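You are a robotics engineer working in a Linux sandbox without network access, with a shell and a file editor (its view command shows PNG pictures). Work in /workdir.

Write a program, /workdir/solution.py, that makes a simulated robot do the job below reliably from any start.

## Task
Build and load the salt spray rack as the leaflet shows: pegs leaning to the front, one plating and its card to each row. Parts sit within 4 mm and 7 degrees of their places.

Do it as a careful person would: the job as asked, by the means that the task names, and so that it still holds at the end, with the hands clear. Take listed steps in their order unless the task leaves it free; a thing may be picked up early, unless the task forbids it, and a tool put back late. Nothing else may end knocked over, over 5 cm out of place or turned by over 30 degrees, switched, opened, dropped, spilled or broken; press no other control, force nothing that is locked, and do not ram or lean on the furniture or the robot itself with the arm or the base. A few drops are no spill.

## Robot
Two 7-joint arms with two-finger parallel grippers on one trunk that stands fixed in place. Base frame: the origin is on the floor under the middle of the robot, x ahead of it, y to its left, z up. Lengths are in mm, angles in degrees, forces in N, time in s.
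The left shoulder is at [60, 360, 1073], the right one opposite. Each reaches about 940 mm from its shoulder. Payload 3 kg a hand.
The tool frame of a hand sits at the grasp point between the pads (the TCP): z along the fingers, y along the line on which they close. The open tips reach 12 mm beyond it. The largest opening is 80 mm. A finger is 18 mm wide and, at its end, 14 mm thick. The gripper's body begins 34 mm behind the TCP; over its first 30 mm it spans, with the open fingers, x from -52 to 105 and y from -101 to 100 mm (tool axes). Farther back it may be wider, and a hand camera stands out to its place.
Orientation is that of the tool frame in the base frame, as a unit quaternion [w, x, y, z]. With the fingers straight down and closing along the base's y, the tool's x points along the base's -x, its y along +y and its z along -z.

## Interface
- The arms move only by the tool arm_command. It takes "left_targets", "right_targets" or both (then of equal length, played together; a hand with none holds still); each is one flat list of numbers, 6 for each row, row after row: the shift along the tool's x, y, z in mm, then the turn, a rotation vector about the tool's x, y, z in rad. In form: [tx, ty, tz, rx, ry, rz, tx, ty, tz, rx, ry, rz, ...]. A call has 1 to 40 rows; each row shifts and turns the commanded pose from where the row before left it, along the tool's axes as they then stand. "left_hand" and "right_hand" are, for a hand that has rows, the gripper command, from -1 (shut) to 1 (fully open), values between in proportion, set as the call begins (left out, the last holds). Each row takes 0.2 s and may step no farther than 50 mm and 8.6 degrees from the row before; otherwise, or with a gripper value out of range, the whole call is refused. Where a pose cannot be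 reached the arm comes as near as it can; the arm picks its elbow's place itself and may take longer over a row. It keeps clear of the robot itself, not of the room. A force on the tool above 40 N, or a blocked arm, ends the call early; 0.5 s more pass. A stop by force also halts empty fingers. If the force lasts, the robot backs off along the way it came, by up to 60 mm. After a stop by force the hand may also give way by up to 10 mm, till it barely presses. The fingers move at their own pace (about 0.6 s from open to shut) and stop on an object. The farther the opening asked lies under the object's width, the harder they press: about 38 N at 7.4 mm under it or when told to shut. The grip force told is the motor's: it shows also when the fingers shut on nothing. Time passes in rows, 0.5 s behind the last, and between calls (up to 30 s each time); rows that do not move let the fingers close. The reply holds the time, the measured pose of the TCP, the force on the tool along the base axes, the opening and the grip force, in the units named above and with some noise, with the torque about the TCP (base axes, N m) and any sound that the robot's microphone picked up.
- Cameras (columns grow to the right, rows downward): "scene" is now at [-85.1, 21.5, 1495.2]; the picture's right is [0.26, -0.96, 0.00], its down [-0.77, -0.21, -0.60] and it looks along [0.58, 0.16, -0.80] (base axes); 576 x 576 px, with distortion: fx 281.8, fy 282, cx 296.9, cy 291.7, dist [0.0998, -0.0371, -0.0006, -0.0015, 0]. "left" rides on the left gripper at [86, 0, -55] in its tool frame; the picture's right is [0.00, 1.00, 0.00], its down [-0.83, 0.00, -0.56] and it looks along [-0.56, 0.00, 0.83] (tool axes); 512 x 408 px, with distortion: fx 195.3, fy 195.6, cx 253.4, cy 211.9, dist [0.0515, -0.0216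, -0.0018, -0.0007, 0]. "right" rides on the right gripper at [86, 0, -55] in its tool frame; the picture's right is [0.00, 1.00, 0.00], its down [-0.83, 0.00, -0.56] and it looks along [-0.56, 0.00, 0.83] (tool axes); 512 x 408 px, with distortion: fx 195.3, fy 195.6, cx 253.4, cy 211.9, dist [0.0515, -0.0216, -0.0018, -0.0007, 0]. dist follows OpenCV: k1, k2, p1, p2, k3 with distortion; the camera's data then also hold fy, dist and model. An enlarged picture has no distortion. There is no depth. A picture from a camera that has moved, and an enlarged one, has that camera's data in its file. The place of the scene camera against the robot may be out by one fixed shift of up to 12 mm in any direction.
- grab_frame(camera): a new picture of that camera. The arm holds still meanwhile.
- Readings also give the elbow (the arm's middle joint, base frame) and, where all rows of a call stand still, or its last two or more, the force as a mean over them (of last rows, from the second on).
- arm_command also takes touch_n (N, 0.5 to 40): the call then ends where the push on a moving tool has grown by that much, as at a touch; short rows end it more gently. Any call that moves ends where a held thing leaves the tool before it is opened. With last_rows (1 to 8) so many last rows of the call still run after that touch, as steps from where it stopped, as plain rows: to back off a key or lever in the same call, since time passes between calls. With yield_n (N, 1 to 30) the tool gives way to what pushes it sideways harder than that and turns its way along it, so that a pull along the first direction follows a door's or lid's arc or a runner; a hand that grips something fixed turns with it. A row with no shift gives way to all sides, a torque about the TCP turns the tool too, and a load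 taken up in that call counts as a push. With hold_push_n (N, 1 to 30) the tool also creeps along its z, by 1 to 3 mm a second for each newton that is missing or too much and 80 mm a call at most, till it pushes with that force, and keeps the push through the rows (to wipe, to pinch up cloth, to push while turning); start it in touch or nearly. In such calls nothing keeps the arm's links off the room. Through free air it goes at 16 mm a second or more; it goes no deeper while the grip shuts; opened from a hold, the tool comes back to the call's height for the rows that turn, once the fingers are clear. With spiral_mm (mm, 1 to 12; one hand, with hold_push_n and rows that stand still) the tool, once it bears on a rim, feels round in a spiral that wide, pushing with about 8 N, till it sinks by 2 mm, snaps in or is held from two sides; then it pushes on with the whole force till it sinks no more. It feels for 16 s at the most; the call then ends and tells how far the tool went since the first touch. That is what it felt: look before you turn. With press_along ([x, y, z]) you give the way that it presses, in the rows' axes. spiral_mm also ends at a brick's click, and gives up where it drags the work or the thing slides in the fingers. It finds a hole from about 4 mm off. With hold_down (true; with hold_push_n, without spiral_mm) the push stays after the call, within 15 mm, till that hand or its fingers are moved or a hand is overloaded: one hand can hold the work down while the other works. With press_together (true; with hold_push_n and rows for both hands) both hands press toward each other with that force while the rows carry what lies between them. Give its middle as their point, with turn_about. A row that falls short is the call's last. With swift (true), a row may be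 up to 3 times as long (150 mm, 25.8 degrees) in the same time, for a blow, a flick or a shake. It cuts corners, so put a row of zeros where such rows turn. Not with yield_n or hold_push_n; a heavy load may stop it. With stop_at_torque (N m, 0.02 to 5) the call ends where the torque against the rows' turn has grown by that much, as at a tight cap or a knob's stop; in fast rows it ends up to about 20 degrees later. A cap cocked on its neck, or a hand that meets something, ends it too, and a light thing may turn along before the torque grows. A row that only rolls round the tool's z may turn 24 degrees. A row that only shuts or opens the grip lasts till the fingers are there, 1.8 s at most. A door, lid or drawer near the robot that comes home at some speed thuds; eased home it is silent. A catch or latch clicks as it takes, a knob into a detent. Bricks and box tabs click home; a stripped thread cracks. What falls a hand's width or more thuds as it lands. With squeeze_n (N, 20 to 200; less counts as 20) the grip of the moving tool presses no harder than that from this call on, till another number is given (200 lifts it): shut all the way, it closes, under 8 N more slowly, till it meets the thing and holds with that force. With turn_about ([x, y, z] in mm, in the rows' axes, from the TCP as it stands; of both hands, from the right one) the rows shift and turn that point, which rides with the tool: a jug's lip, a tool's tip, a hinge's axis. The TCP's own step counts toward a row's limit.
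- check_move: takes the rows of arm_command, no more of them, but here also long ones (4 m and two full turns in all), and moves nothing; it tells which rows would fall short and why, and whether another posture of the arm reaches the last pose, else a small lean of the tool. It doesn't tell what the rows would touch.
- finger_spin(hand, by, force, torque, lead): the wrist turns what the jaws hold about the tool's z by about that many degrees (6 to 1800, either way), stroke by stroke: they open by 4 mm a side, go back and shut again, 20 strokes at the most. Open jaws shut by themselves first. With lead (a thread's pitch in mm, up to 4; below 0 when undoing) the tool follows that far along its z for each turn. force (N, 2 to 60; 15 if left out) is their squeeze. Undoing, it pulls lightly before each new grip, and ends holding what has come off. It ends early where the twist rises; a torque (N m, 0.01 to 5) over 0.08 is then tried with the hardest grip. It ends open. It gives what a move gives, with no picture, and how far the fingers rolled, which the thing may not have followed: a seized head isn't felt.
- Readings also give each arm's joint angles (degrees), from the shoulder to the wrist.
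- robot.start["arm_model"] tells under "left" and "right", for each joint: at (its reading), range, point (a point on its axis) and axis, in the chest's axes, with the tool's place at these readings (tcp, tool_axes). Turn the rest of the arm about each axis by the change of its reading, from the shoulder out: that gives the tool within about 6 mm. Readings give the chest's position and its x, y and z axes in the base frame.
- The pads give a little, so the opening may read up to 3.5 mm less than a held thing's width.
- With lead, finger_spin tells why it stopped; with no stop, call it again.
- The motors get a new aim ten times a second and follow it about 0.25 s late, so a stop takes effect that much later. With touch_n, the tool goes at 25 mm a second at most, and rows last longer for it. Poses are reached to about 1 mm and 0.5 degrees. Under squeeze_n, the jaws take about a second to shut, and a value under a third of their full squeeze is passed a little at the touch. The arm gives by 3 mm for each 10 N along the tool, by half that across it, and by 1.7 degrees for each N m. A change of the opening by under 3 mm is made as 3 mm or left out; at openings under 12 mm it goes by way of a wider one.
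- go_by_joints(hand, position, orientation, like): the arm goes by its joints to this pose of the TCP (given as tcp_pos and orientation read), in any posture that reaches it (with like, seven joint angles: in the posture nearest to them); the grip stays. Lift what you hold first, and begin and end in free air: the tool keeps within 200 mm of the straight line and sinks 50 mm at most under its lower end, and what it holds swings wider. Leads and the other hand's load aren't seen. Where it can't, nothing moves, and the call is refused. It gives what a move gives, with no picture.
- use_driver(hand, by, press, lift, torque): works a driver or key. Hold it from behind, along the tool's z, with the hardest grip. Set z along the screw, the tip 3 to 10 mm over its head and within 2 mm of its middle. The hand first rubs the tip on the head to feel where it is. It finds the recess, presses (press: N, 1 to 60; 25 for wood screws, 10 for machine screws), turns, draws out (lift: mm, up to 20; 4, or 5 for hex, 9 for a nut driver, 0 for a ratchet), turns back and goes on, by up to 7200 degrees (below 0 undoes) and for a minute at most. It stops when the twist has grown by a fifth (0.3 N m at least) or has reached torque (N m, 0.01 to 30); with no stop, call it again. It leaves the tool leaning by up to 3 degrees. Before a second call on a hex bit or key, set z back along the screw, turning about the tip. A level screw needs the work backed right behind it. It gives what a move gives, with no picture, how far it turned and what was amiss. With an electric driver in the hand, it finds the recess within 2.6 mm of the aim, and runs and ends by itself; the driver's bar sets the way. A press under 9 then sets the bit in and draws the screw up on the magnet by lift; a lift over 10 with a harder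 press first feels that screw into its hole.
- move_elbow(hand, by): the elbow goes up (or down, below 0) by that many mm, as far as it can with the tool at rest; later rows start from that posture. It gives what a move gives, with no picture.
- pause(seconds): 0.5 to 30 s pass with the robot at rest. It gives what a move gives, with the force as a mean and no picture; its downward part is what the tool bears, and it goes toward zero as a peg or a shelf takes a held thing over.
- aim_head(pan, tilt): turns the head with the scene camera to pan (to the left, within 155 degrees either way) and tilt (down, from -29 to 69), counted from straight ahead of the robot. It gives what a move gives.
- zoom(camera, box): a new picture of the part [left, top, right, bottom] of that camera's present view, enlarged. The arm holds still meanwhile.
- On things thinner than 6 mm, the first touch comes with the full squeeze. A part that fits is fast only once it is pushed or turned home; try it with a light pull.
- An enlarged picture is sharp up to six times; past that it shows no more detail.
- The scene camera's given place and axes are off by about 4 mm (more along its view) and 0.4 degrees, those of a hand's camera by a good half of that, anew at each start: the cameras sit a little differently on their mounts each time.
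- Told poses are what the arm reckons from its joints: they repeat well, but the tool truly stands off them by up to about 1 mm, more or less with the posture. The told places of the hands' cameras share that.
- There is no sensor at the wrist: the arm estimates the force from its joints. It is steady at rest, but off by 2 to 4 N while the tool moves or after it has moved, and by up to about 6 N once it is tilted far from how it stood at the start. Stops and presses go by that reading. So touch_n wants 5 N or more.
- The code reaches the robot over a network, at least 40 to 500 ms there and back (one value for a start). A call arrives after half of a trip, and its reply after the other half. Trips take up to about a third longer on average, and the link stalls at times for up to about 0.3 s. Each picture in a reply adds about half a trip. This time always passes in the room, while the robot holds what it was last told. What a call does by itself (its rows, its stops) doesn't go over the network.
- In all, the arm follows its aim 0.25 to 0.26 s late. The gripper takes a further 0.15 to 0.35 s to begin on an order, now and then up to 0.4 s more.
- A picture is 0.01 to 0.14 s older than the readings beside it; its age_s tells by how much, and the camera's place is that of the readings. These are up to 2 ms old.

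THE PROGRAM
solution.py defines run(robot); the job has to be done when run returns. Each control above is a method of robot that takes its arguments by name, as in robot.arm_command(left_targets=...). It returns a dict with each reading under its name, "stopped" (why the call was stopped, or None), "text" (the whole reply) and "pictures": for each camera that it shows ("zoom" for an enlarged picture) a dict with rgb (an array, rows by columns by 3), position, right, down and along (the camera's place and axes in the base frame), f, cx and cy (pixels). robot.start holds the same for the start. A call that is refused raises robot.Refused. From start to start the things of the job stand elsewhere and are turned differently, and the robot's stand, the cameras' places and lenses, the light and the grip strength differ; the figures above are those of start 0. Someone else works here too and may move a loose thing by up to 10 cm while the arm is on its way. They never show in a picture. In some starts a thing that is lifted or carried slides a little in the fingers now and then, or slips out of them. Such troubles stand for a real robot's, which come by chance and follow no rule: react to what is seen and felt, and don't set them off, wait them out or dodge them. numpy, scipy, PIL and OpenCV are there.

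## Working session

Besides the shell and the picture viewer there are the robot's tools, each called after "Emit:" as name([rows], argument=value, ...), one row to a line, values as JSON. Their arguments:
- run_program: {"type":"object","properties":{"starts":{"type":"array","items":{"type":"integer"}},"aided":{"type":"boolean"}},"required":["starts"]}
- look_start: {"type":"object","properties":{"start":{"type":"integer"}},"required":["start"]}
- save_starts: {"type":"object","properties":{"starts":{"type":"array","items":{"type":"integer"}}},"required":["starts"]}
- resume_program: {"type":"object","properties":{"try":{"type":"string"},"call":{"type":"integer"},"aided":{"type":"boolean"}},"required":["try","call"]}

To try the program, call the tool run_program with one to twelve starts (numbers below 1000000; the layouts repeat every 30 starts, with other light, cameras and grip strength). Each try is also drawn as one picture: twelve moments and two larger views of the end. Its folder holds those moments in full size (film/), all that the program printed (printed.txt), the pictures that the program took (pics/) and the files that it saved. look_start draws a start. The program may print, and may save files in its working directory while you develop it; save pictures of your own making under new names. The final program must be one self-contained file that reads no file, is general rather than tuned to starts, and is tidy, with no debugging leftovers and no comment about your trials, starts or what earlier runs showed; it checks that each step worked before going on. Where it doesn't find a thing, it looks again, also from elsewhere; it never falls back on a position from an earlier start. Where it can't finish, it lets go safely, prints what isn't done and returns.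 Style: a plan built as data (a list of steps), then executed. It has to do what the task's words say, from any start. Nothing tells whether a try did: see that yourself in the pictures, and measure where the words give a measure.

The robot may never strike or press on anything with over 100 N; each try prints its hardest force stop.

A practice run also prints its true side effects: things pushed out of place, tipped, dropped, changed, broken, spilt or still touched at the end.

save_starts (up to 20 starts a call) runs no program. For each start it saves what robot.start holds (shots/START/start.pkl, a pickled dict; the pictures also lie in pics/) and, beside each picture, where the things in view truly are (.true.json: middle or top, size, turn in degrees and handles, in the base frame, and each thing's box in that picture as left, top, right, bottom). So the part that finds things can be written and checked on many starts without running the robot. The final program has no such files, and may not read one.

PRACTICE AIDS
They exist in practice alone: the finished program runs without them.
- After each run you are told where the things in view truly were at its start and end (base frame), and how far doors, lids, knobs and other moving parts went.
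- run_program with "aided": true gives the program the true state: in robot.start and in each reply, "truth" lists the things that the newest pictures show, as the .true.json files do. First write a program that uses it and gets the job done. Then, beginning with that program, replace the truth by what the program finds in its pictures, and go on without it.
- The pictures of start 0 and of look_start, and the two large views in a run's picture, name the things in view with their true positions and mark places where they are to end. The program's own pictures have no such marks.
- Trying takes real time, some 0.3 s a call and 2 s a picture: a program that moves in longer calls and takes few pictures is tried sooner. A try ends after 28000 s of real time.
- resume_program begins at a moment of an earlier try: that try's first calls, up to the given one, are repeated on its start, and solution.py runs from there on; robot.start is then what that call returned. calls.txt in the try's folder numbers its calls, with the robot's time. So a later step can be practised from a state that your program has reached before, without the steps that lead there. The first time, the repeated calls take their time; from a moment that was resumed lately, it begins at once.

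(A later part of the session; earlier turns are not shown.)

Emit:
run_program(starts=[3,4,11,18,25,12])

```text
start 3: the program ran to its end; ended at 580 s after 486 calls; force stops 0; side effects: none; picture: runs/022_start3/film.png
truly, at the start (base frame, mm): grey rack base middle [548.0, 104.0, 761.0], turned -92.0 degrees; stepped rack end middle [396.0, 181.0, 790.0], turned -14.0 degrees; stepped rack end middle [407.0, 1.0, 790.0], turned 4.0 degrees; peg bar middle [504.0, 299.0, 768.0], turned -3.0 degrees; silver test nut middle [460.0, -156.0, 768.0], turned -89.0 degrees; silver test nut middle [410.0, -157.0, 768.0], turned -89.0 degrees; silver test nut middle [412.0, -253.0, 768.0], turned -89.0 degrees; silver test nut middle [510.0, -155.0, 768.0], turned -89.0 degrees; blue lot card middle [744.0, -289.0, 775.0], turned -94.0 degrees; peg bar middle [532.0, 372.0, 768.0], turned -3.0 degrees; gold test nut middle [512.0, -251.0, 768.0], turned -89.0 degrees; gold test nut middle [462.0, -252.0, 768.0], turned -89.0 degrees; gold test nut middle [561.0, -202.0, 768.0], turned -89.0 degrees; gold test nut middle [511.0, -203.0, 768.0], turned -89.0 degrees; red lot card middle [751.0, -189.0, 775.0], turned -94.0 degrees; peg bar middle [513.0, 448.0, 768.0], turned -6.0 degrees
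truly, at the end (base frame, mm): grey rack base middle [548.0, 104.0, 761.0], turned -92.0 degrees; stepped rack end middle [552.0, 210.0, 800.0], turned -93.0 degrees; stepped rack end middle [543.0, -1.0, 800.0], turned -93.0 degrees; peg bar middle [598.0, 103.0, 846.0], turned -92.0 degrees; silver test nut middle [497.0, 184.0, 818.0], turned -93.0 degrees; silver test nut middle [495.0, 146.0, 819.0], turned -93.0 degrees; silver test nut middle [492.0, 70.0, 819.0], turned -93.0 degrees; silver test nut middle [494.0, 108.0, 819.0], turned -93.0 degrees; blue lot card middle [495.0, 30.0, 829.0], turned -93.0 degrees; peg bar middle [498.0, 108.0, 806.0], turned -93.0 degrees; gold test nut middle [544.0, 106.0, 839.0], turned -93.0 degrees; gold test nut middle [545.0, 143.0, 838.0], turned -93.0 degrees; gold test nut middle [542.0, 68.0, 839.0], turned -151.0 degrees; gold test nut middle [547.0, 182.0, 838.0], turned -93.0 degrees; red lot card middle [544.0, 28.0, 849.0], turned -92.0 degrees; peg bar middle [548.0, 105.0, 826.0], turned -93.0 degrees
blue card: the part does not go home
The rack is built and loaded.
real 894 s

start 4: the program ran to its end; ended at 841 s after 601 calls; force stops 0; side effects: none; picture: runs/022_start4/film.png
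truly, at the start (base frame, mm): grey rack base middle [539.0, 204.0, 761.0], turned -85.0 degrees; stepped rack end middle [400.0, 289.0, 790.0], turned 6.0 degrees; stepped rack end middle [409.0, 109.0, 790.0], turned -3.0 degrees; peg bar middle [508.0, 412.0, 768.0], turned 4.0 degrees; silver test nut middle [472.0, -60.0, 768.0], turned -82.0 degrees; silver test nut middle [422.0, -66.0, 768.0], turned -82.0 degrees; silver test nut middle [435.0, -162.0, 768.0], turned -82.0 degrees; silver test nut middle [521.0, -53.0, 768.0], turned -82.0 degrees; blue lot card middle [706.0, -154.0, 775.0], turned -112.0 degrees; peg bar middle [513.0, 468.0, 768.0], turned -2.0 degrees; gold test nut middle [534.0, -148.0, 768.0], turned -82.0 degrees; gold test nut middle [485.0, -155.0, 768.0], turned -82.0 degrees; gold test nut middle [577.0, -94.0, 768.0], turned -82.0 degrees; gold test nut middle [528.0, -101.0, 768.0], turned -82.0 degrees; red lot card middle [743.0, -61.0, 775.0], turned -112.0 degrees; peg bar middle [580.0, 544.0, 768.0], turned 170.0 degrees
truly, at the end (base frame, mm): grey rack base middle [539.0, 204.0, 761.0], turned -85.0 degrees; stepped rack end middle [531.0, 309.0, 800.0], turned -85.0 degrees; stepped rack end middle [548.0, 99.0, 800.0], turned -85.0 degrees; peg bar middle [539.0, 205.0, 826.0], turned -85.0 degrees; silver test nut middle [482.0, 239.0, 818.0], turned -85.0 degrees; silver test nut middle [485.0, 201.0, 818.0], turned -85.0 degrees; silver test nut middle [442.0, -136.0, 762.0], turned -11.0 degrees; silver test nut middle [479.0, 277.0, 818.0], turned -85.0 degrees; blue lot card middle [495.0, 123.0, 829.0], turned -85.0 degrees; peg bar middle [489.0, 201.0, 806.0], turned -85.0 degrees; gold test nut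 middle [535.0, 205.0, 839.0], turned -86.0 degrees; gold test nut middle [538.0, 167.0, 839.0], turned -86.0 degrees; gold test nut middle [529.0, 281.0, 839.0], turned -85.0 degrees; gold test nut middle [532.0, 243.0, 839.0], turned -85.0 degrees; red lot card middle [546.0, 128.0, 849.0], turned -85.0 degrees; peg bar middle [589.0, 209.0, 846.0], turned -85.0 degrees
back bar: the part slipped out of the fingers
back bar: the part slipped out of the fingers
silver nut 4: the part slipped out of the fingers
silver nut 4: no grasp has room and reach
silver nut 4: no grasp has room and reach
silver nut 4: no grasp has room and reach
silver nut 4: no grasp has room and reach
silver nut 4: no grasp has room and reach
silver nut 4: no grasp has room and reach
green card: the part does not go home
silver nut 4: no grasp has room and reach
silver nut 4: no grasp has room and reach
silver nut 4: no grasp has room and reach
silver nut 4: no grasp has room and reach
silver nut 4: no grasp has room and reach
silver nut 4: no grasp has room and reach
silver nut 4: no grasp has room and reach
Not done: silver nut 4
real 1115 s

start 11: the program ran to its end; ended at 698 s after 470 calls; force stops 0; side effects: none; picture: runs/022_start11/film.png
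truly, at the start (base frame, mm): grey rack base middle [600.0, 169.0, 761.0], turned -86.0 degrees; stepped rack end middle [446.0, 294.0, 790.0], turned 8.0 degrees; stepped rack end middle [447.0, 96.0, 790.0], turned 7.0 degrees; peg bar middle [549.0, 416.0, 768.0], turned -1.0 degrees; silver test nut middle [532.0, -52.0, 768.0], turned -89.0 degrees; silver test nut middle [482.0, -54.0, 768.0], turned -89.0 degrees; silver test nut middle [484.0, -150.0, 768.0], turned -89.0 degrees; silver test nut middle [582.0, -51.0, 768.0], turned -89.0 degrees; blue lot card middle [794.0, -178.0, 775.0], turned -59.0 degrees; peg bar middle [557.0, 483.0, 768.0], turned 2.0 degrees; gold test nut middle [584.0, -147.0, 768.0], turned -89.0 degrees; gold test nut middle [534.0, -148.0, 768.0], turned -89.0 degrees; gold test nut middle [633.0, -98.0, 768.0], turned -89.0 degrees; gold test nut middle [583.0, -99.0, 768.0], turned -89.0 degrees; red lot card middle [744.0, -92.0, 775.0], turned -59.0 degrees; peg bar middle [529.0, 560.0, 768.0], turned -175.0 degrees
truly, at the end (base frame, mm): grey rack base middle [600.0, 169.0, 761.0], turned -86.0 degrees; stepped rack end middle [594.0, 275.0, 800.0], turned -86.0 degrees; stepped rack end middle [607.0, 64.0, 800.0], turned -86.0 degrees; peg bar middle [551.0, 167.0, 806.0], turned -86.0 degrees; silver test nut middle [542.0, 244.0, 819.0], turned -86.0 degrees; silver test nut middle [544.0, 206.0, 819.0], turned -87.0 degrees; silver test nut middle [549.0, 130.0, 819.0], turned -87.0 degrees; silver test nut middle [547.0, 168.0, 819.0], turned -86.0 degrees; blue lot card middle [556.0, 90.0, 829.0], turned -87.0 degrees; peg bar middle [600.0, 171.0, 826.0], turned -87.0 degrees; gold test nut middle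 [598.0, 133.0, 839.0], turned -87.0 degrees; gold test nut middle [594.0, 209.0, 839.0], turned -87.0 degrees; gold test nut middle [596.0, 171.0, 839.0], turned -87.0 degrees; gold test nut middle [591.0, 247.0, 838.0], turned -87.0 degrees; red lot card middle [605.0, 93.0, 849.0], turned -87.0 degrees; peg bar middle [650.0, 173.0, 846.0], turned -86.0 degrees
The rack is built and loaded.
real 967 s

start 18: the program ran to its end; ended at 605 s after 463 calls; force stops 0; side effects: none; picture: runs/022_start18/film.png
truly, at the start (base frame, mm): grey rack base middle [551.0, 182.0, 761.0], turned -85.0 degrees; stepped rack end middle [400.0, 236.0, 790.0], turned 4.0 degrees; stepped rack end middle [401.0, 65.0, 790.0], turned -10.0 degrees; peg bar middle [532.0, 370.0, 768.0], turned 1.0 degrees; silver test nut middle [484.0, -82.0, 768.0], turned -90.0 degrees; silver test nut middle [434.0, -82.0, 768.0], turned -90.0 degrees; silver test nut middle [434.0, -178.0, 768.0], turned -90.0 degrees; silver test nut middle [534.0, -82.0, 768.0], turned -90.0 degrees; blue lot card middle [668.0, -216.0, 775.0], turned -88.0 degrees; peg bar middle [513.0, 424.0, 768.0], turned -3.0 degrees; gold test nut middle [534.0, -178.0, 768.0], turned -90.0 degrees; gold test nut middle [484.0, -178.0, 768.0], turned -90.0 degrees; gold test nut middle [584.0, -130.0, 768.0], turned -90.0 degrees; gold test nut middle [534.0, -130.0, 768.0], turned -90.0 degrees; red lot card middle [664.0, -116.0, 775.0], turned -88.0 degrees; peg bar middle [501.0, 521.0, 768.0], turned 2.0 degrees
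truly, at the end (base frame, mm): grey rack base middle [551.0, 182.0, 761.0], turned -85.0 degrees; stepped rack end middle [542.0, 287.0, 800.0], turned -85.0 degrees; stepped rack end middle [560.0, 78.0, 800.0], turned -85.0 degrees; peg bar middle [601.0, 187.0, 846.0], turned -85.0 degrees; silver test nut middle [494.0, 217.0, 819.0], turned -85.0 degrees; silver test nut middle [497.0, 179.0, 819.0], turned -85.0 degrees; silver test nut middle [500.0, 140.0, 818.0], turned -85.0 degrees; silver test nut middle [491.0, 254.0, 818.0], turned -85.0 degrees; blue lot card middle [508.0, 101.0, 829.0], turned -85.0 degrees; peg bar middle [552.0, 183.0, 826.0], turned -85.0 degrees; gold test nut middle [550.0, 145.0, 838.0], turned -85.0 degrees; gold test nut middle [548.0, 183.0, 839.0], turned -85.0 degrees; gold test nut middle [544.0, 220.0, 838.0], turned -85.0 degrees; gold test nut middle [541.0, 259.0, 838.0], turned -85.0 degrees; red lot card middle [559.0, 106.0, 849.0], turned -85.0 degrees; peg bar middle [502.0, 179.0, 806.0], turned -85.0 degrees
The rack is built and loaded.
real 898 s

start 25: the program ran to its end; ended at 1005 s after 728 calls; force stops 0; side effects: none; picture: runs/022_start25/film.png
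truly, at the start (base frame, mm): grey rack base middle [443.0, 131.0, 761.0], turned -83.0 degrees; stepped rack end middle [303.0, 257.0, 790.0], turned 3.0 degrees; stepped rack end middle [294.0, 76.0, 790.0], turned -8.0 degrees; peg bar middle [397.0, 365.0, 768.0], turned 1.0 degrees; silver test nut middle [384.0, -90.0, 768.0], turned -94.0 degrees; silver test nut middle [335.0, -86.0, 768.0], turned -94.0 degrees; silver test nut middle [327.0, -182.0, 768.0], turned -94.0 degrees; silver test nut middle [434.0, -93.0, 768.0], turned -94.0 degrees; blue lot card middle [575.0, -199.0, 775.0], turned -122.0 degrees; peg bar middle [392.0, 416.0, 768.0], turned 0.0 degrees; gold test nut middle [427.0, -189.0, 768.0], turned -94.0 degrees; gold test nut middle [377.0, -185.0, 768.0], turned -94.0 degrees; gold test nut middle [481.0, -145.0, 768.0], turned -94.0 degrees; gold test nut middle [431.0, -141.0, 768.0], turned -94.0 degrees; red lot card middle [628.0, -114.0, 775.0], turned -122.0 degrees; peg bar middle [386.0, 488.0, 768.0], turned -10.0 degrees
truly, at the end (base frame, mm): grey rack base middle [443.0, 131.0, 761.0], turned -83.0 degrees; stepped rack end middle [431.0, 235.0, 800.0], turned -84.0 degrees; stepped rack end middle [454.0, 26.0, 800.0], turned -84.0 degrees; peg bar middle [492.0, 137.0, 846.0], turned -84.0 degrees; silver test nut middle [380.0, 199.0, 818.0], turned -83.0 degrees; silver test nut middle [385.0, 161.0, 819.0], turned -83.0 degrees; silver test nut middle [393.0, 86.0, 819.0], turned 155.0 degrees; silver test nut middle [389.0, 123.0, 819.0], turned -84.0 degrees; blue lot card middle [402.0, 47.0, 829.0], turned -84.0 degrees; peg bar middle [443.0, 130.0, 826.0], turned -83.0 degrees; gold test nut middle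 [438.0, 129.0, 838.0], turned -143.0 degrees; gold test nut middle [442.0, 92.0, 838.0], turned -83.0 degrees; gold test nut middle [434.0, 168.0, 839.0], turned -143.0 degrees; gold test nut middle [429.0, 205.0, 838.0], turned -24.0 degrees; red lot card middle [452.0, 53.0, 849.0], turned -83.0 degrees; peg bar middle [393.0, 124.0, 806.0], turned -84.0 degrees
black nut 3: the part slipped out of the fingers
black nut 4: no grasp has room and reach
black nut 4: no grasp has room and reach
black nut 4: no grasp has room and reach
black nut 4: no grasp has room and reach
black nut 4: no grasp has room and reach
black nut 4: no grasp has room and reach
black nut 4: no grasp has room and reach
gold nut 1: the part slipped out of the fingers
gold nut 3: the part slipped out of the fingers
silver nut 4: the part slipped out of the fingers
red card: no grasp has room and reach
red card: no grasp has room and reach
The rack is built and loaded.
real 1288 s

start 12: the program ran to its end; ended at 552 s after 477 calls; force stops 0; side effects: none; picture: runs/022_start12/film.png
truly, at the start (base frame, mm): grey rack base middle [497.0, 272.0, 761.0], turned -95.0 degrees; stepped rack end middle [350.0, 391.0, 790.0], turned -3.0 degrees; stepped rack end middle [347.0, 210.0, 790.0], turned 2.0 degrees; peg bar middle [483.0, 515.0, 768.0], turned 0.0 degrees; silver test nut middle [423.0, 54.0, 768.0], turned -95.0 degrees; silver test nut middle [373.0, 59.0, 768.0], turned -95.0 degrees; silver test nut middle [365.0, -37.0, 768.0], turned -95.0 degrees; silver test nut middle [473.0, 50.0, 768.0], turned -95.0 degrees; blue lot card middle [633.0, -94.0, 775.0], turned -91.0 degrees; peg bar middle [438.0, 576.0, 768.0], turned -2.0 degrees;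 gold test nut middle [464.0, -46.0, 768.0], turned -95.0 degrees; gold test nut middle [414.0, -41.0, 768.0], turned -95.0 degrees; gold test nut middle [518.0, -2.0, 768.0], turned -95.0 degrees; gold test nut middle [468.0, 2.0, 768.0], turned -95.0 degrees; red lot card middle [634.0, 6.0, 775.0], turned -91.0 degrees; peg bar middle [472.0, 649.0, 768.0], turned -13.0 degrees
truly, at the end (base frame, mm): grey rack base middle [497.0, 272.0, 761.0], turned -95.0 degrees; stepped rack end middle [507.0, 377.0, 800.0], turned -95.0 degrees; stepped rack end middle [487.0, 168.0, 800.0], turned -95.0 degrees; peg bar middle [447.0, 278.0, 806.0], turned -96.0 degrees; silver test nut middle [450.0, 354.0, 818.0], turned -36.0 degrees; silver test nut middle [446.0, 317.0, 818.0], turned -96.0 degrees; silver test nut middle [440.0, 241.0, 819.0], turned -96.0 degrees; silver test nut middle [443.0, 279.0, 819.0], turned -96.0 degrees; blue lot card middle [439.0, 201.0, 829.0], turned -96.0 degrees; peg bar middle [547.0, 268.0, 846.0], turned -95.0 degrees; gold test nut middle [489.0, 236.0, 838.0], turned -96.0 degrees; gold test nut middle [493.0, 274.0, 839.0], turned -96.0 degrees; gold test nut middle [497.0, 312.0, 839.0], turned -96.0 degrees; gold test nut middle [500.0, 349.0, 838.0], turned -96.0 degrees; red lot card middle [489.0, 196.0, 849.0], turned -95.0 degrees; peg bar middle [497.0, 273.0, 826.0], turned -95.0 degrees
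silver nut 3: the part is not where it was seen
The rack is built and loaded.
real 836 s
```

```bash
cd /workdir && cat lg.sh; grep -n ">>>" runs/022_start4/log.txt | grep -v "from its place" | head -20; grep -n "hunt\|to_take\|to_seat\|costs" runs/022_start4/log.txt | sed -n 45,80p | cut -c1-220
```

```text
#!/bin/bash
# lg.sh run from to : compact log
sed -n "$2,$3p" runs/$1/log.txt | grep -v -E "check_hold|  colour|/grip " | sed -E 's/ q \[[^]]*\]//; s/ err \[[^]]*\]//; s/ F \[[^]]*\]//; s/  +/ /g; s/stopped in row/STOP/; s/; the command.*//' | cut -c1-${4:-170}
166:>>> back bar: the part slipped out of the fingers
182:>>> back bar: the part slipped out of the fingers
552:>>> silver nut 4: the part slipped out of the fingers
569:>>> silver nut 4: no grasp has room and reach
575:>>> silver nut 4: no grasp has room and reach
581:>>> silver nut 4: no grasp has room and reach
587:>>> silver nut 4: no grasp has room and reach
593:>>> silver nut 4: no grasp has room and reach
600:>>> silver nut 4: no grasp has room and reach
635:>>> green card: the part does not go home
796:>>> silver nut 4: no grasp has room and reach
802:>>> silver nut 4: no grasp has room and reach
808:>>> silver nut 4: no grasp has room and reach
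814:>>> silver nut 4: no grasp has room and reach
820:>>> silver nut 4: no grasp has room and reach
826:>>> silver nut 4: no grasp has room and reach
832:>>> silver nut 4: no grasp has room and reach
893:>>> Not done: silver nut 4
567:   costs [110.5 110.5 110.7 110.7 111.1]
568:   to_take None 0.6s
571:   costs [1243.4 1274.6 1274.9 1286.  1308.8]
572:   to_seat None 0.2s
573:   costs [109.7 109.7 111.1 111.1 111.2]
574:   to_take None 0.5s
577:   costs [1243.4 1274.6 1274.9 1286.  1309.3]
578:   to_seat None 0.2s
579:   costs [110.8 110.8 111.  111.  111.1]
580:   to_take None 0.5s
583:   costs [1243.4 1274.6 1274.9 1286.  1310. ]
584:   to_seat None 0.2s
585:   costs [110.3 110.3 111.1 111.1 111.8]
586:   to_take None 0.5s
589:   costs [1243.4 1274.6 1274.9 1286.  1310.8]
590:   to_seat None 0.2s
591:   costs [111.1 111.1 111.6 111.6 111.7]
592:   to_take None 0.5s
596:   costs [1243.4 1274.6 1274.9 1286.  1311.6]
597:   to_seat None 0.2s
598:   costs [111.1 111.1 111.1 111.1 112.6]
599:   to_take None 0.4s
602:   costs [18.2 20.3 20.4 21.7 22.3]
604:   to_seat right [ 724.7 -107.3  795.   159.7    0.  -180. ] tilt 0 w 24.0 cramp 1.7 -> [ 595.4  133.   889.  -175.3    0.  -180. ] tilt 0 w 24.0 cramp 5.2 3.2s
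659:   costs [1.8 2.2 3.2 4.5 5. ]
660:   to_take right [ 708.7 -154.1  794.8  172.     0.  -180. ] tilt 0 w 24.0 cramp 0.0 1.1s
672:   costs [11.1 14.6 14.6 16.5 20.6]
673:   to_seat right [725.2 -87.2 794.8 159.7   0.  180. ] tilt 0 w 24.0 cramp 1.1 -> [ 545.4  127.5  869.  -175.6    0.  -180. ] tilt 0 w 24.0 cramp 5.2 0.6s
702:   costs [5.1 5.9 7.5 8.4 9.1]
703:   to_seat right [ 680.5 -178.3  795.1  156.1    0.   180. ] tilt 0 w 24.0 cramp 0.0 -> [ 496.   123.5  849.  -175.4    0.  -180. ] tilt 0 w 24.0 cramp 0.0 0.8s
792:   costs [1274.9 1289.1 1291.  1306.1 1308.4]
793:   to_seat None 0.2s
794:   costs [110.3 110.3 110.5 110.5 111.1]
795:   to_take None 0.5s
798:   costs [1274.9 1289.1 1291.  1306.1 1309.9]
799:   to_seat None 0.2s
```

```bash
cd /workdir && grep -n ">>>" runs/022_start25/log.txt | grep -v "from its place" | head -20; grep -n "hunt\|to_take\|to_seat\|costs\|to_bench\|stand_shift" runs/022_start25/log.txt | cut -c1-200 | sed -n 14,110p
```

```text
264:>>> black nut 3: the part slipped out of the fingers
311:>>> black nut 4: no grasp has room and reach
318:>>> black nut 4: no grasp has room and reach
324:>>> black nut 4: no grasp has room and reach
330:>>> black nut 4: no grasp has room and reach
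336:>>> black nut 4: no grasp has room and reach
342:>>> black nut 4: no grasp has room and reach
348:>>> black nut 4: no grasp has room and reach
360:>>> gold nut 1: the part slipped out of the fingers
450:>>> gold nut 3: the part slipped out of the fingers
621:>>> silver nut 4: the part slipped out of the fingers
771:>>> red card: no grasp has room and reach
797:>>> red card: no grasp has room and reach
1066:>>> The rack is built and loaded.
224:   costs [5.8 6.1 6.2 6.2 6.4]
225:   to_seat left [ 332.7 -132.8  779.8   94.4   -0.1  180. ] tilt 0 w 17.0 cramp 0.0 -> [481.  174.  870.1  96.3   0.  165. ] tilt 15 w 17.0 cramp 0.8 1.3s
253:   costs [5.4 5.7 5.8 6.  6.5]
254:   to_seat left [485.6 -95.8 779.8  97.9   0.  179.9] tilt 0 w 17.0 cramp 0.7 -> [485.6 137.  870.1  96.3   0.  165. ] tilt 15 w 17.0 cramp 0.8 1.7s
276:  hunt#110 nut black ['0.73A[ 510.9 -101.5  764.3   82.     2.    26.8]'] 4.6s
277:   costs [ 7.4  8.3  8.6 10.4 11.7]
278:   to_seat left [ 478.7 -191.5  780.    96.    -0.   179.9] tilt 0 w 17.0 cramp 0.0 -> [485.6 137.  870.1  96.3   0.  165. ] tilt 15 w 17.0 cramp 0.8 3.2s
307:   costs [475.7 478.  481.7 483.5 484. ]
308:   to_seat None 0.4s
309:   costs [109.1 109.4 111.2 112.2 416.2]
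310:   to_take None 1.8s
314:   costs [476.5 478.7 482.4 483.5 484. ]
315:   to_seat None 0.4s
316:   costs [109.4 109.7 111.2 112.2 416.4]
317:   to_take None 1.5s
320:   costs [477.  480.1 483.5 483.8 484. ]
321:   to_seat None 0.4s
322:   costs [109.1 110.1 111.2 112.2 417.1]
323:   to_take None 1.8s
326:   costs [477.3 479.5 483.2 483.5 484. ]
327:   to_seat None 0.4s
328:   costs [109.8 110.2 111.2 112.2 416.8]
329:   to_take None 1.6s
332:   costs [478.8 480.9 483.5 484.  484. ]
333:   to_seat None 0.4s
334:   costs [109.9 111.  111.2 112.2 416.9]
335:   to_take None 1.6s
338:   costs [479.5 481.7 483.5 484.  485.4]
339:   to_seat None 0.4s
340:   costs [110.9 111.2 111.3 112.2 418. ]
341:   to_take None 1.6s
344:   costs [480.2 483.3 483.5 484.  486. ]
345:   to_seat None 0.5s
346:   costs [110.8 111.2 111.8 112.2 418.8]
347:   to_take None 1.8s
349:   costs [10.5 10.9 11.  11.  11. ]
350:   to_seat left [ 431.3 -140.7  780.    89.2  -15.   179.9] tilt 15 w 17.0 cramp 0.0 -> [426.8 207.2 850.1 157.4  -1.9 172.6] tilt 8 w 17.0 cramp 0.8 2.1s
380:  hunt#135 nut gold ['0.85[ 436.4 -146.5  768.8 -151.     0.    -0. ]'] 2.8s
381:   costs [8.5 8.8 8.8 8.9 8.9]
382:   to_seat left [ 436.4 -146.5  780.8   89.   -15.   180. ] tilt 15 w 17.0 cramp 0.2 -> [426.8 207.2 850.1 157.4  -1.9 172.6] tilt 8 w 17.0 cramp 0.8 2.6s
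411:   costs [6.7 6.7 7.1 7.1 7.1]
412:   to_seat left [ 481.5 -145.2  779.9  146.8    0.   179.9] tilt 0 w 17.0 cramp 0.0 -> [431.3 167.1 850.1  96.7   0.  165. ] tilt 15 w 17.0 cramp 0.8 0.9s
440:   costs [5.7 5.8 6.3 6.4 6.5]
441:   to_seat left [ 427.8 -189.4  780.    89.3   -0.1  180. ] tilt 0 w 17.0 cramp 0.0 -> [435.8 130.6 850.1  96.6   0.  165. ] tilt 15 w 17.0 cramp 0.8 0.8s
464:  hunt#170 nut gold ['0.83[ 429.7 -193.   768.5  -97.8    0.    -0. ]'] 3.3s
465:   costs [7.7 7.8 7.8 7.9 8.5]
466:   to_seat right [ 429.7 -193.   780.5  -37.8    0.  -180. ] tilt 0 w 17.0 cramp 0.0 -> [ 435.8  130.6  850.1  -83.4    0.  -165. ] tilt 15 w 17.0 cramp 0.8 3.3s
495:   costs [5.3 6.  6.1 6.5 6.7]
496:   to_seat right [ 377.2 -184.3  779.7  -95.1    0.1  180. ] tilt 0 w 17.0 cramp 0.0 -> [ 439.4   91.7  850.1  -83.6    0.  -165. ] tilt 15 w 17.0 cramp 0.8 1.0s
524:   costs [5.1 5.1 5.2 5.7 5.8]
525:   to_seat right [384.3 -88.1 780.1 -93.5   0.  180. ] tilt 0 w 17.0 cramp 0.0 -> [ 377.5  198.7  830.1  -83.4    0.  -165. ] tilt 15 w 17.0 cramp 0.8 1.3s
553:   costs [4.9 5.  5.7 5.7 5.7]
554:   to_seat right [ 334.6  -85.9  780.1  -93.7   -0.  -180. ] tilt 0 w 17.0 cramp 0.0 -> [ 381.2  162.1  830.1  -83.5    0.  -165. ] tilt 15 w 17.0 cramp 0.8 1.1s
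582:   costs [4.6 5.2 5.3 5.4 5.7]
583:   to_seat right [434.5 -91.7 779.6 -94.1  -0.  180. ] tilt 0 w 17.0 cramp 0.0 -> [ 385.7  123.7  830.1  -83.7    0.  -165. ] tilt 15 w 17.0 cramp 0.8 1.0s
611:   costs [7.5 8.2 8.6 8.6 9.9]
612:   to_seat right [ 327.  -180.4  780.1  -94.8    0.   179.9] tilt 0 w 17.0 cramp 0.0 -> [ 390.5   85.5  830.1  -83.7    0.  -165. ] tilt 15 w 17.0 cramp 0.8 0.9s
626:  hunt#243 nut silver ['0.92A[ 311.  -158.3  762.4  177.2  -20.2   93.9]'] 4.6s
627:   costs [1135.8 1154.2 1158.8 1166.9 1168.9]
628:   to_seat None 0.2s
629:   costs [39.2 39.2 40.  40.  42.5]
630:   to_take left [ 311.  -157.9  769.7  178.6   -0.3 -176.4] tilt 4 w 30.0 cramp 6.6 5.2s
644:   costs [2.2 2.4 2.4 2.7 2.7]
645:   costs [11.8 12.1 12.5 13.  13.3]
646:   to_bench [ 383.1 -154.9  769.3  150.    19.9 -180. ] tilt 20 w 30.0 cramp 1.8 82.0s
654:  hunt#250 nut silver ['0.98[ 384.5 -154.4  761.9  -29.5   -0.    90. ]'] 3.1s
655:   costs [2202.7 2203.1 2209.  2209.4 2212.3]
656:   to_seat None 0.2s
657:   costs [14.5 15.3 16.8 18.9 24.8]
660:   to_take right [ 391.6 -141.9  769.2 -119.5  -45.  -180. ] tilt 45 w 19.6 cramp 3.4 7.2s
675:   costs [1.  1.  1.1 1.1 1.1]
676:   costs [1.  1.  1.1 1.1 1.1]
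677:   to_bench [ 406.7 -135.8  786.1 -120.    33.1  179.9] tilt 33 w 19.6 cramp 0.0 8.5s
690:  hunt#257 nut silver ['0.99[ 405.9 -135.1  768.5  -31.5    0.1    0. ]'] 4.1s
691:   costs [4.2 4.9 5.2 5.4 5.9]
692:   to_seat left [ 406.  -135.1  780.5   88.5   -0.1 -179.9] tilt 0 w 17.0 cramp 0.0 -> [390.5  85.5 830.1  96.3   0.  165. ] tilt 15 w 17.0 cramp 0.8 3.2s
722:   stand_shift None 0.0s
723:   costs [ 9.1 10.3 12.1 15.6 50.5]
724:   to_seat left [ 602.5 -155.2  795.   147.1    0.   180. ] tilt 0 w 24.0 cramp 2.0 -> [ 501.3   59.5  889.  -173.5    0.  -180. ] tilt 0 w 24.0 cramp 0.0 0.5s
753:   stand_shift [ -53.4 -206.4    0.    18.     0.    -0. ] 1.5s
754:   costs [2.4 3.3 3.9 4.6 4.8]
755:   to_take left [ 576.4 -197.6  794.9  147.3   15.   180. ] tilt 15 w 24.0 cramp 0.2 1.4s
767:   costs [ 82.6  85.2  88.6  91.6 106.8]
768:   to_seat None 0.2s
769:   costs [71.3 72.8 74.5 76.  95.9]
770:   to_take None 0.2s
778:   stand_shift [ 80.  115.8  -0.  -14.4   0.    0. ] 1.8s
779:   costs [1.6 1.9 2.9 3.2 4. ]
780:   to_take right [ 554.6 -217.8  795.9  -14.7    0.   180. ] tilt 0 w 24.0 cramp 0.0 1.3s
793:   costs [119.5 120.6 124.5 127.3 146. ]
794:   to_seat None 0.2s
795:   costs [109.5 113.4 136.8 144.2 161.1]
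796:   to_take None 0.2s
804:   stand_shift [33.2 64.6  0.  -6.9  0.   0. ] 1.8s
805:   costs [1.5 1.9 2.  2.3 3. ]
806:   to_take right [ 564.3 -231.7  795.   -27.3    0.1  180. ] tilt 0 w 24.0 cramp 0.0 1.7s
819:   costs [ 43.3  44.5  49.8  52.5 162.1]
```

```bash
cd /workdir && ./lg.sh 022_start4 545 570 200; ls runs/022_start4/*.pkl; cat mont.py; cat hl.py
```

```text
566s l take/seize/feel 15 [ 435.6 -161.3 781.3] w 22.6 0.2 
 fit#239 sight nut [ 0.2 -0.2 -0.3 0.1 -0. -0.3] sup 0.94 f 735
569s l take/lift/go 2 [ 435.3 -161.5 816.6] w 16.8 31.8 
571s l insert/travel/go 10 [455.9 21.6 857.4] w 7.0 0.1 STOP 6 (left hand): the held thing left the tool
>>> silver nut 4: the part slipped out of the fingers
574s l overlook/travel/go 5 [ 454.6 25.5 1014.7] w 7.0 0.1 
580s l overlook/travel/go 14 [372.5 20.7 981.9] w 80.0 0.0 
 hunt#240 nut silver ['0.62[ 442.4 -129.7 768.3 106.1 0. 0. ]'] 5.3s
590s l park/travel/go 19 [ 330. 700.6 1127.9] w 80.0 0.0 
 detect stand wood 4 ['0.84[ 725.1 -107.2 750. -111.3 0. 0.1]'] 0.3s
 detect tray white 4 ['0.70[ 501.2 -101.8 750.3 7.5 -0.1 -0. ]'] 0.4s
 detect nut silver 4 [] 0.5s
594s l raise_elbow [ 330. 700.4 1127.9] elbow [-36.0, 395.0, 1383.0] [-25.0, 383.1, 1386.9] 
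602s l overlook/travel/go 32 [ 592. 113.9 1082.9] w 80.0 0.1 
606s l overlook/travel/go 14 [ 569.8 232.7 1044.3] w 80.0 0.0 
 hunt#241 nut silver ['0.81A[ 445. -132.7 763.3 -10. -8.7 88.9]'] 7.3s
 costs [1243.4 1274.6 1274.9 1286. 1309. ]
 to_seat None 0.2s
 costs [110.5 110.5 110.7 110.7 111.1]
 to_take None 0.6s
>>> silver nut 4: no grasp has room and reach
619s l overlook/travel/go 14 [485.9 231.6 982.2] w 80.0 0.1 
runs/022_start4/h066.pkl
runs/022_start4/h069.pkl
runs/022_start4/h240.pkl
runs/022_start4/h241.pkl
import sys,cv2,numpy as np
def mont(files,out,cols=3,scale=1.0):
    ims=[cv2.imread(f) if isinstance(f,str) else f for f in files]
    ims=[cv2.resize(i,None,fx=scale,fy=scale,interpolation=cv2.INTER_AREA if scale<1 else cv2.INTER_CUBIC) for i in ims]
    h=max(i.shape[0] for i in ims); w=max(i.shape[1] for i in ims)
    rows=(len(ims)+cols-1)//cols
    M=np.zeros((rows*h,cols*w,3),np.uint8)
    for k,i in enumerate(ims):
        M[k//cols*h:k//cols*h+i.shape[0],k%cols*w:k%cols*w+i.shape[1]]=i
        if isinstance(files[k],str): cv2.putText(M,files[k].split('/')[-1][:-4],(k%cols*w+3,k//cols*h+14),0,0.45,(0,255,255),1)
    cv2.imwrite(out,M)
if __name__=='__main__':
    mont(sys.argv[4:],sys.argv[1],int(sys.argv[2]),float(sys.argv[3]))
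# loads a hunt dump
import pickle,glob,sys
__name__='x'
exec(''.join(open(f).read() for f in sorted(glob.glob('src/*.py'))))
np.set_printoptions(precision=2,suppress=True,linewidth=200)
def _fix(o):
    if isinstance(o,dict) and '_class' in o:
        c=globals()[o['_class']]; x=c.__new__(c); x.__dict__.update({k:_fix(v) for k,v in o.items() if k!='_class'})
        if c is View: x.rgb=x.rgb.astype(np.float32)
        return x
    if isinstance(o,(list,tuple)): return type(o)(_fix(v) for v in o)
    return o
def load(p):
    class U(pickle.Unpickler):
        def persistent_load(s,k): return globals()[k]
    return _fix(U(open(p,'rb')).load())
```

```bash
cd /workdir && python3 mont.py /tmp/m.png 1 1.3 runs/022_start4/f241.jpg runs/022_start25/f110.jpg
```

```text
(no output)
```

View /tmp/m.png

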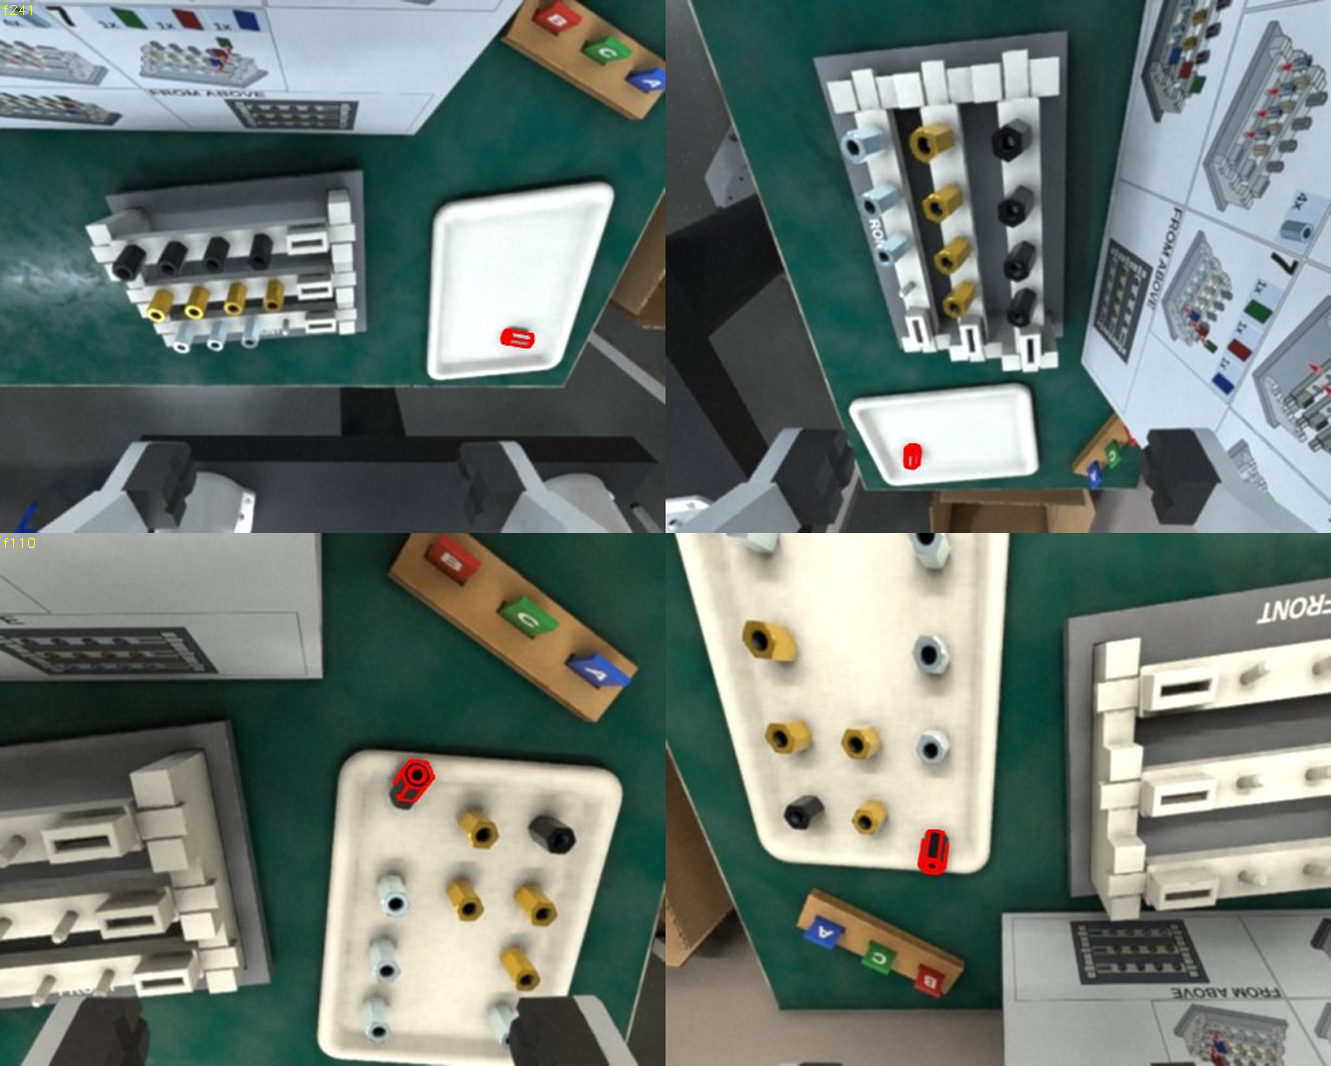

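```bash
cd /workdir && cat mkres.py exp3.py; grep -n "blue card\|red card" runs/022_start18/log.txt; tail -60 runs/022_start18/calls.txt | cut -c1-110 | head -45
```

```text
# prints a preamble that gives a resumed run the cameras' data of a start
import sys,pickle,numpy as np
s=pickle.load(open(f'shots/{sys.argv[1]}/start.pkl','rb'))
P={c:{k:(np.asarray(v).tolist() if k not in('model',) else v) for k,v in p.items() if k in('position','right','down','along','f','cx','cy','dist')}|{'shape':p['rgb'].shape} for c,p in s['pictures'].items()}
R={k:np.asarray(s[k]).tolist() for k in s if k.endswith(('tcp_pos','orientation','width'))}
print(f'''
_P={P!r}
for p in _P.values(): p['rgb']=np.zeros(p['shape'],np.uint8)
class _Start:
    def __init__(s,robot): s.start={R!r}|dict(pictures=_P); s._r=robot
    def __getattr__(s,k): return getattr(s._r,k)
''')

def run(robot):
    a=Arm(_Start(robot),'left'); a.reading=robot.start; out=[]
    s=pose(z=15)@a.pose; t=pose(447.6,155.6,940,-175.8,15,180)
    for i in range(8):
      for route in ([pose(-60)@s,pose(-60)@t,t],[pose(-60)@t,pose(-60)@s,s]):
        try: a.go(route)
        except Setback as e: print(i,e,a.pose[:3,3]); return
        out.append((round(a.reading['time'],1),a.opening))
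    print(out)
611:>>> red card: 0.2 mm and 0.2 degrees from its place
641:>>> blue card: 0.6 mm and 0.2 degrees from its place
684:>>> blue card: 0.7 mm and 0.3 degrees from its place
705:>>> red card: 0.6 mm and 0.5 degrees from its place
404 541.7 s zoom
405 542.0 s zoom
406 544.5 s arm_command
407 544.6 s zoom
408 545.0 s zoom
409 547.4 s arm_command
410 548.5 s arm_command
411 548.7 s zoom
412 549.0 s zoom
413 551.8 s arm_command
414 553.5 s arm_command
415 554.8 s arm_command
416 555.0 s zoom
417 555.6 s check_move
418 555.8 s check_move
419 558.5 s arm_command
420 558.6 s zoom
421 562.2 s arm_command
422 562.4 s zoom
423 563.9 s arm_command
424 565.4 s arm_command
425 565.6 s check_move
426 568.5 s arm_command
427 568.6 s zoom
428 569.0 s zoom
429 571.2 s arm_command
430 571.4 s zoom
431 571.7 s zoom
432 574.5 s arm_command
433 575.8 s arm_command
434 577.1 s arm_command
435 577.2 s zoom
436 577.7 s check_move
437 577.9 s check_move
438 579.9 s arm_command
439 581.4 s arm_command
440 581.5 s zoom
441 581.9 s zoom
442 582.3 s zoom
443 582.8 s zoom
444 583.2 s zoom
445 583.6 s check_move
446 583.8 s check_move
447 586.1 s arm_command
448 586.3 s zoom
```

```bash
cd /workdir && ./lg.sh 022_start18 630 700 170; sed -n 1,30p runs/022_start18/log.txt | grep detect | cut -c1-200
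```

```text
 fit#288 aim bar [-0.1 -0.1 0. 0.1 0. 0.1] sup 0.89 f 195
574s r see_through/insert/feel 10 [508.5 101.3 848.8] w 23.5 22.4 
577s r insert/release/go 3 [508.5 100.9 898.2] w 30.4 0.1 
 fit#289 measure bar [ 0.1 -0.2 0.2 0.1 -0.1 -0.1] sup 0.88 f 383
 fit#290 measure card [-0.4 -0.4 -0.1 0. -0.2 -0. ] sup 0.86 f 383
>>> blue card: 0.6 mm and 0.2 degrees from its place
580s r overlook/travel/go 7 [545.4 132.3 958.1] w 30.4 0.1 
 fit#291 measure bar [-0.4 0.5 0.9 0. 0. -0. ] sup 0.90 f 535
 fit#292 measure nut [-0.3 1.3 -0.5 0.5 -0.1 -0.5] sup 0.91 f 535
>>> black nut 1: 1.4 mm and 0.7 degrees from its place
 fit#293 measure bar [-0.5 0.4 0.8 0.1 0. -0. ] sup 0.89 f 513
 fit#294 measure nut [-0.2 1. -0.7 0.3 -0. -0.1] sup 0.90 f 513
>>> black nut 2: 1.3 mm and 0.3 degrees from its place
 fit#295 measure bar [-0.5 0.2 0.8 0.1 -0. -0. ] sup 0.91 f 492
 fit#296 measure nut [ 0.1 1.4 -0.3 0.2 0.1 -0.2] sup 0.91 f 492
>>> black nut 3: 1.4 mm and 0.3 degrees from its place
 fit#297 measure bar [-0.3 0.2 0.5 0.2 0. -0. ] sup 0.90 f 473
 fit#298 measure nut [ 0.1 1.3 -0.3 0.3 -0.2 -0.2] sup 0.93 f 473
>>> black nut 4: 1.4 mm and 0.4 degrees from its place
 fit#299 measure bar [-0.2 0.2 0.1 0.1 0. -0.1] sup 0.87 f 416
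 fit#300 measure card [-0.3 0.1 0.1 0.9 0.1 0.6] sup 0.98 f 416
>>> green card: 0.3 mm and 1.1 degrees from its place
586s r overlook/travel/go 8 [471.8 180.3 956.1] w 80.1 0.0 
 fit#301 measure bar [ 0.3 0.3 0.5 -0. -0. 0. ] sup 0.93 f 674
 fit#302 measure nut [-0.4 -0.1 -0.3 0.3 -0.1 -0.2] sup 0.84 f 674
>>> silver nut 1: 0.5 mm and 0.3 degrees from its place
 fit#303 measure bar [ 0.3 0.3 0.7 -0. 0. -0.1] sup 0.90 f 679
 fit#304 measure nut [-0.5 0.7 -0.4 0.2 -0. 0.1] sup 0.81 f 679
>>> silver nut 2: 0.9 mm and 0.2 degrees from its place
 fit#305 measure bar [ 0.2 0.4 0.6 0.1 -0.1 -0.2] sup 0.85 f 678
 fit#306 measure nut [-0.1 0.7 -0.4 -0.2 0.3 0.1] sup 0.81 f 678
>>> silver nut 3: 0.8 mm and 0.4 degrees from its place
 fit#307 measure bar [ 0.4 0.3 -0.1 0.2 -0.1 -0.2] sup 0.87 f 681
 fit#308 measure nut [-0.8 0.1 0.4 -0. -0.1 -0.3] sup 0.83 f 681
>>> silver nut 4: 0.9 mm and 0.3 degrees from its place
 fit#309 measure bar [ 0.3 0.2 -0.4 0.1 -0. -0.2] sup 0.86 f 612
 fit#310 measure card [-0.4 -0.5 -0.2 0.2 0.2 -0.1] sup 0.96 f 612
>>> blue card: 0.7 mm and 0.3 degrees from its place
594s r overlook/travel/go 26 [542.2 181.7 977.7] w 80.1 0.1 
 fit#311 measure bar [-1.3 -0.4 0.4 -0. 0. 0. ] sup 0.87 f 611
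 fit#312 measure nut [-0.8 0.4 -0.3 0.2 0. -0. ] sup 0.90 f 611
>>> gold nut 1: 1.0 mm and 0.2 degrees from its place
 fit#313 measure bar [-1.3 -0.4 0.5 -0. 0. 0.1] sup 0.91 f 613
 fit#314 measure nut [-0.7 0.2 -0.7 0.3 0.5 -0.7] sup 0.88 f 613
>>> gold nut 2: 1.1 mm and 1.0 degrees from its place
 fit#315 measure bar [-1.2 -0.4 0.4 0. 0.1 0.1] sup 0.92 f 611
 fit#316 measure nut [-0.4 0.9 -0.8 -0.1 0.3 -0.7] sup 0.92 f 611
>>> gold nut 3: 1.2 mm and 0.8 degrees from its place
 fit#317 measure bar [-1.1 -0.5 0.6 0.1 0.1 0.1] sup 0.92 f 612
 fit#318 measure nut [-0.8 0.7 -0.5 -0.3 0.2 -0.1] sup 0.92 f 612
  detect base grey 1 ['0.81[565.8 190.4 754.1 -84.9   0.1  -0. ]'] 0.5s
  detect base grey 1 ['0.76[563.3 188.5 755.1 -85.2   0.1   0.2]'] 0.2s
  detect leaflet paper 1 ['0.93[689.2 176.6 751.1 -89.5   0.1  -0.2]'] 0.5s
  detect base grey 1 ['0.87[551.4 182.4 749.7 -85.    0.    0.1]'] 0.2s
  detect leaflet paper 1 ['0.92[676.7 170.4 751.1 -89.5   0.1  -0.2]'] 1.1s
  detect stand wood 4 ['0.81[ 668.2 -166.2  749.9  -88.5   -0.     0.1]'] 0.3s
  detect tray white 4 ['0.75[ 511.  -129.9  750.5   -0.5    0.2   -0.2]'] 0.7s
  detect bar white 4 ['0.84[501.2 522.  750.2   1.9   0.    0.1]', '0.82[532.4 371.3 749.8   0.7  -0.    0. ]', '0.80[513.  425.3 750.1  -2.6   0.    0.1]'] 3.7s
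  detect end white 4 ['0.92[401.2 236.3 750.    4.   -0.2   0.1]', '0.89[402.   64.6 750.3  -9.5  -0.2  -0. ]'] 5.1s
  detect card green 4 ['0.76[ 669.9 -166.7  754.8 -103.7    0.     0. ]'] 0.2s
  detect card red 4 ['0.80[ 669.  -116.8  754.7 -102.4    0.     0. ]'] 0.2s
  detect card blue 4 ['0.73[ 673.1 -217.2  755.   -86.5   -0.    -0. ]'] 0.4s
  detect nut black 4 ['0.80[ 485.4 -129.5  752.9   43.2   -0.1    0. ]', '0.79[ 435.6 -129.8  752.9   37.2   -0.    -0. ]', '0.79[ 585.5 -177.8  752.9   40.5   -0.1    0. ]', '0.76[585.6 -82.1 752.9  
  detect nut gold 4 ['0.81[ 485.9 -177.9  753.1   35.5   -0.1    0.1]', '0.73[ 586.5 -129.9  753.    43.9   -0.1    0.1]', '0.73[ 535.9 -177.9  753.2   38.7   -0.1    0.1]', '0.71[ 536.5 -129.8  753. 
  detect nut silver 4 ['0.84[ 435.9 -178.   753.    32.4    0.    -0. ]', '0.81[436.3 -81.8 753.   33.5  -0.   -0. ]', '0.75[536.6 -82.  753.   34.1  -0.    0. ]', '0.73[487.  -82.1 753.1  32.3  -0.  
```

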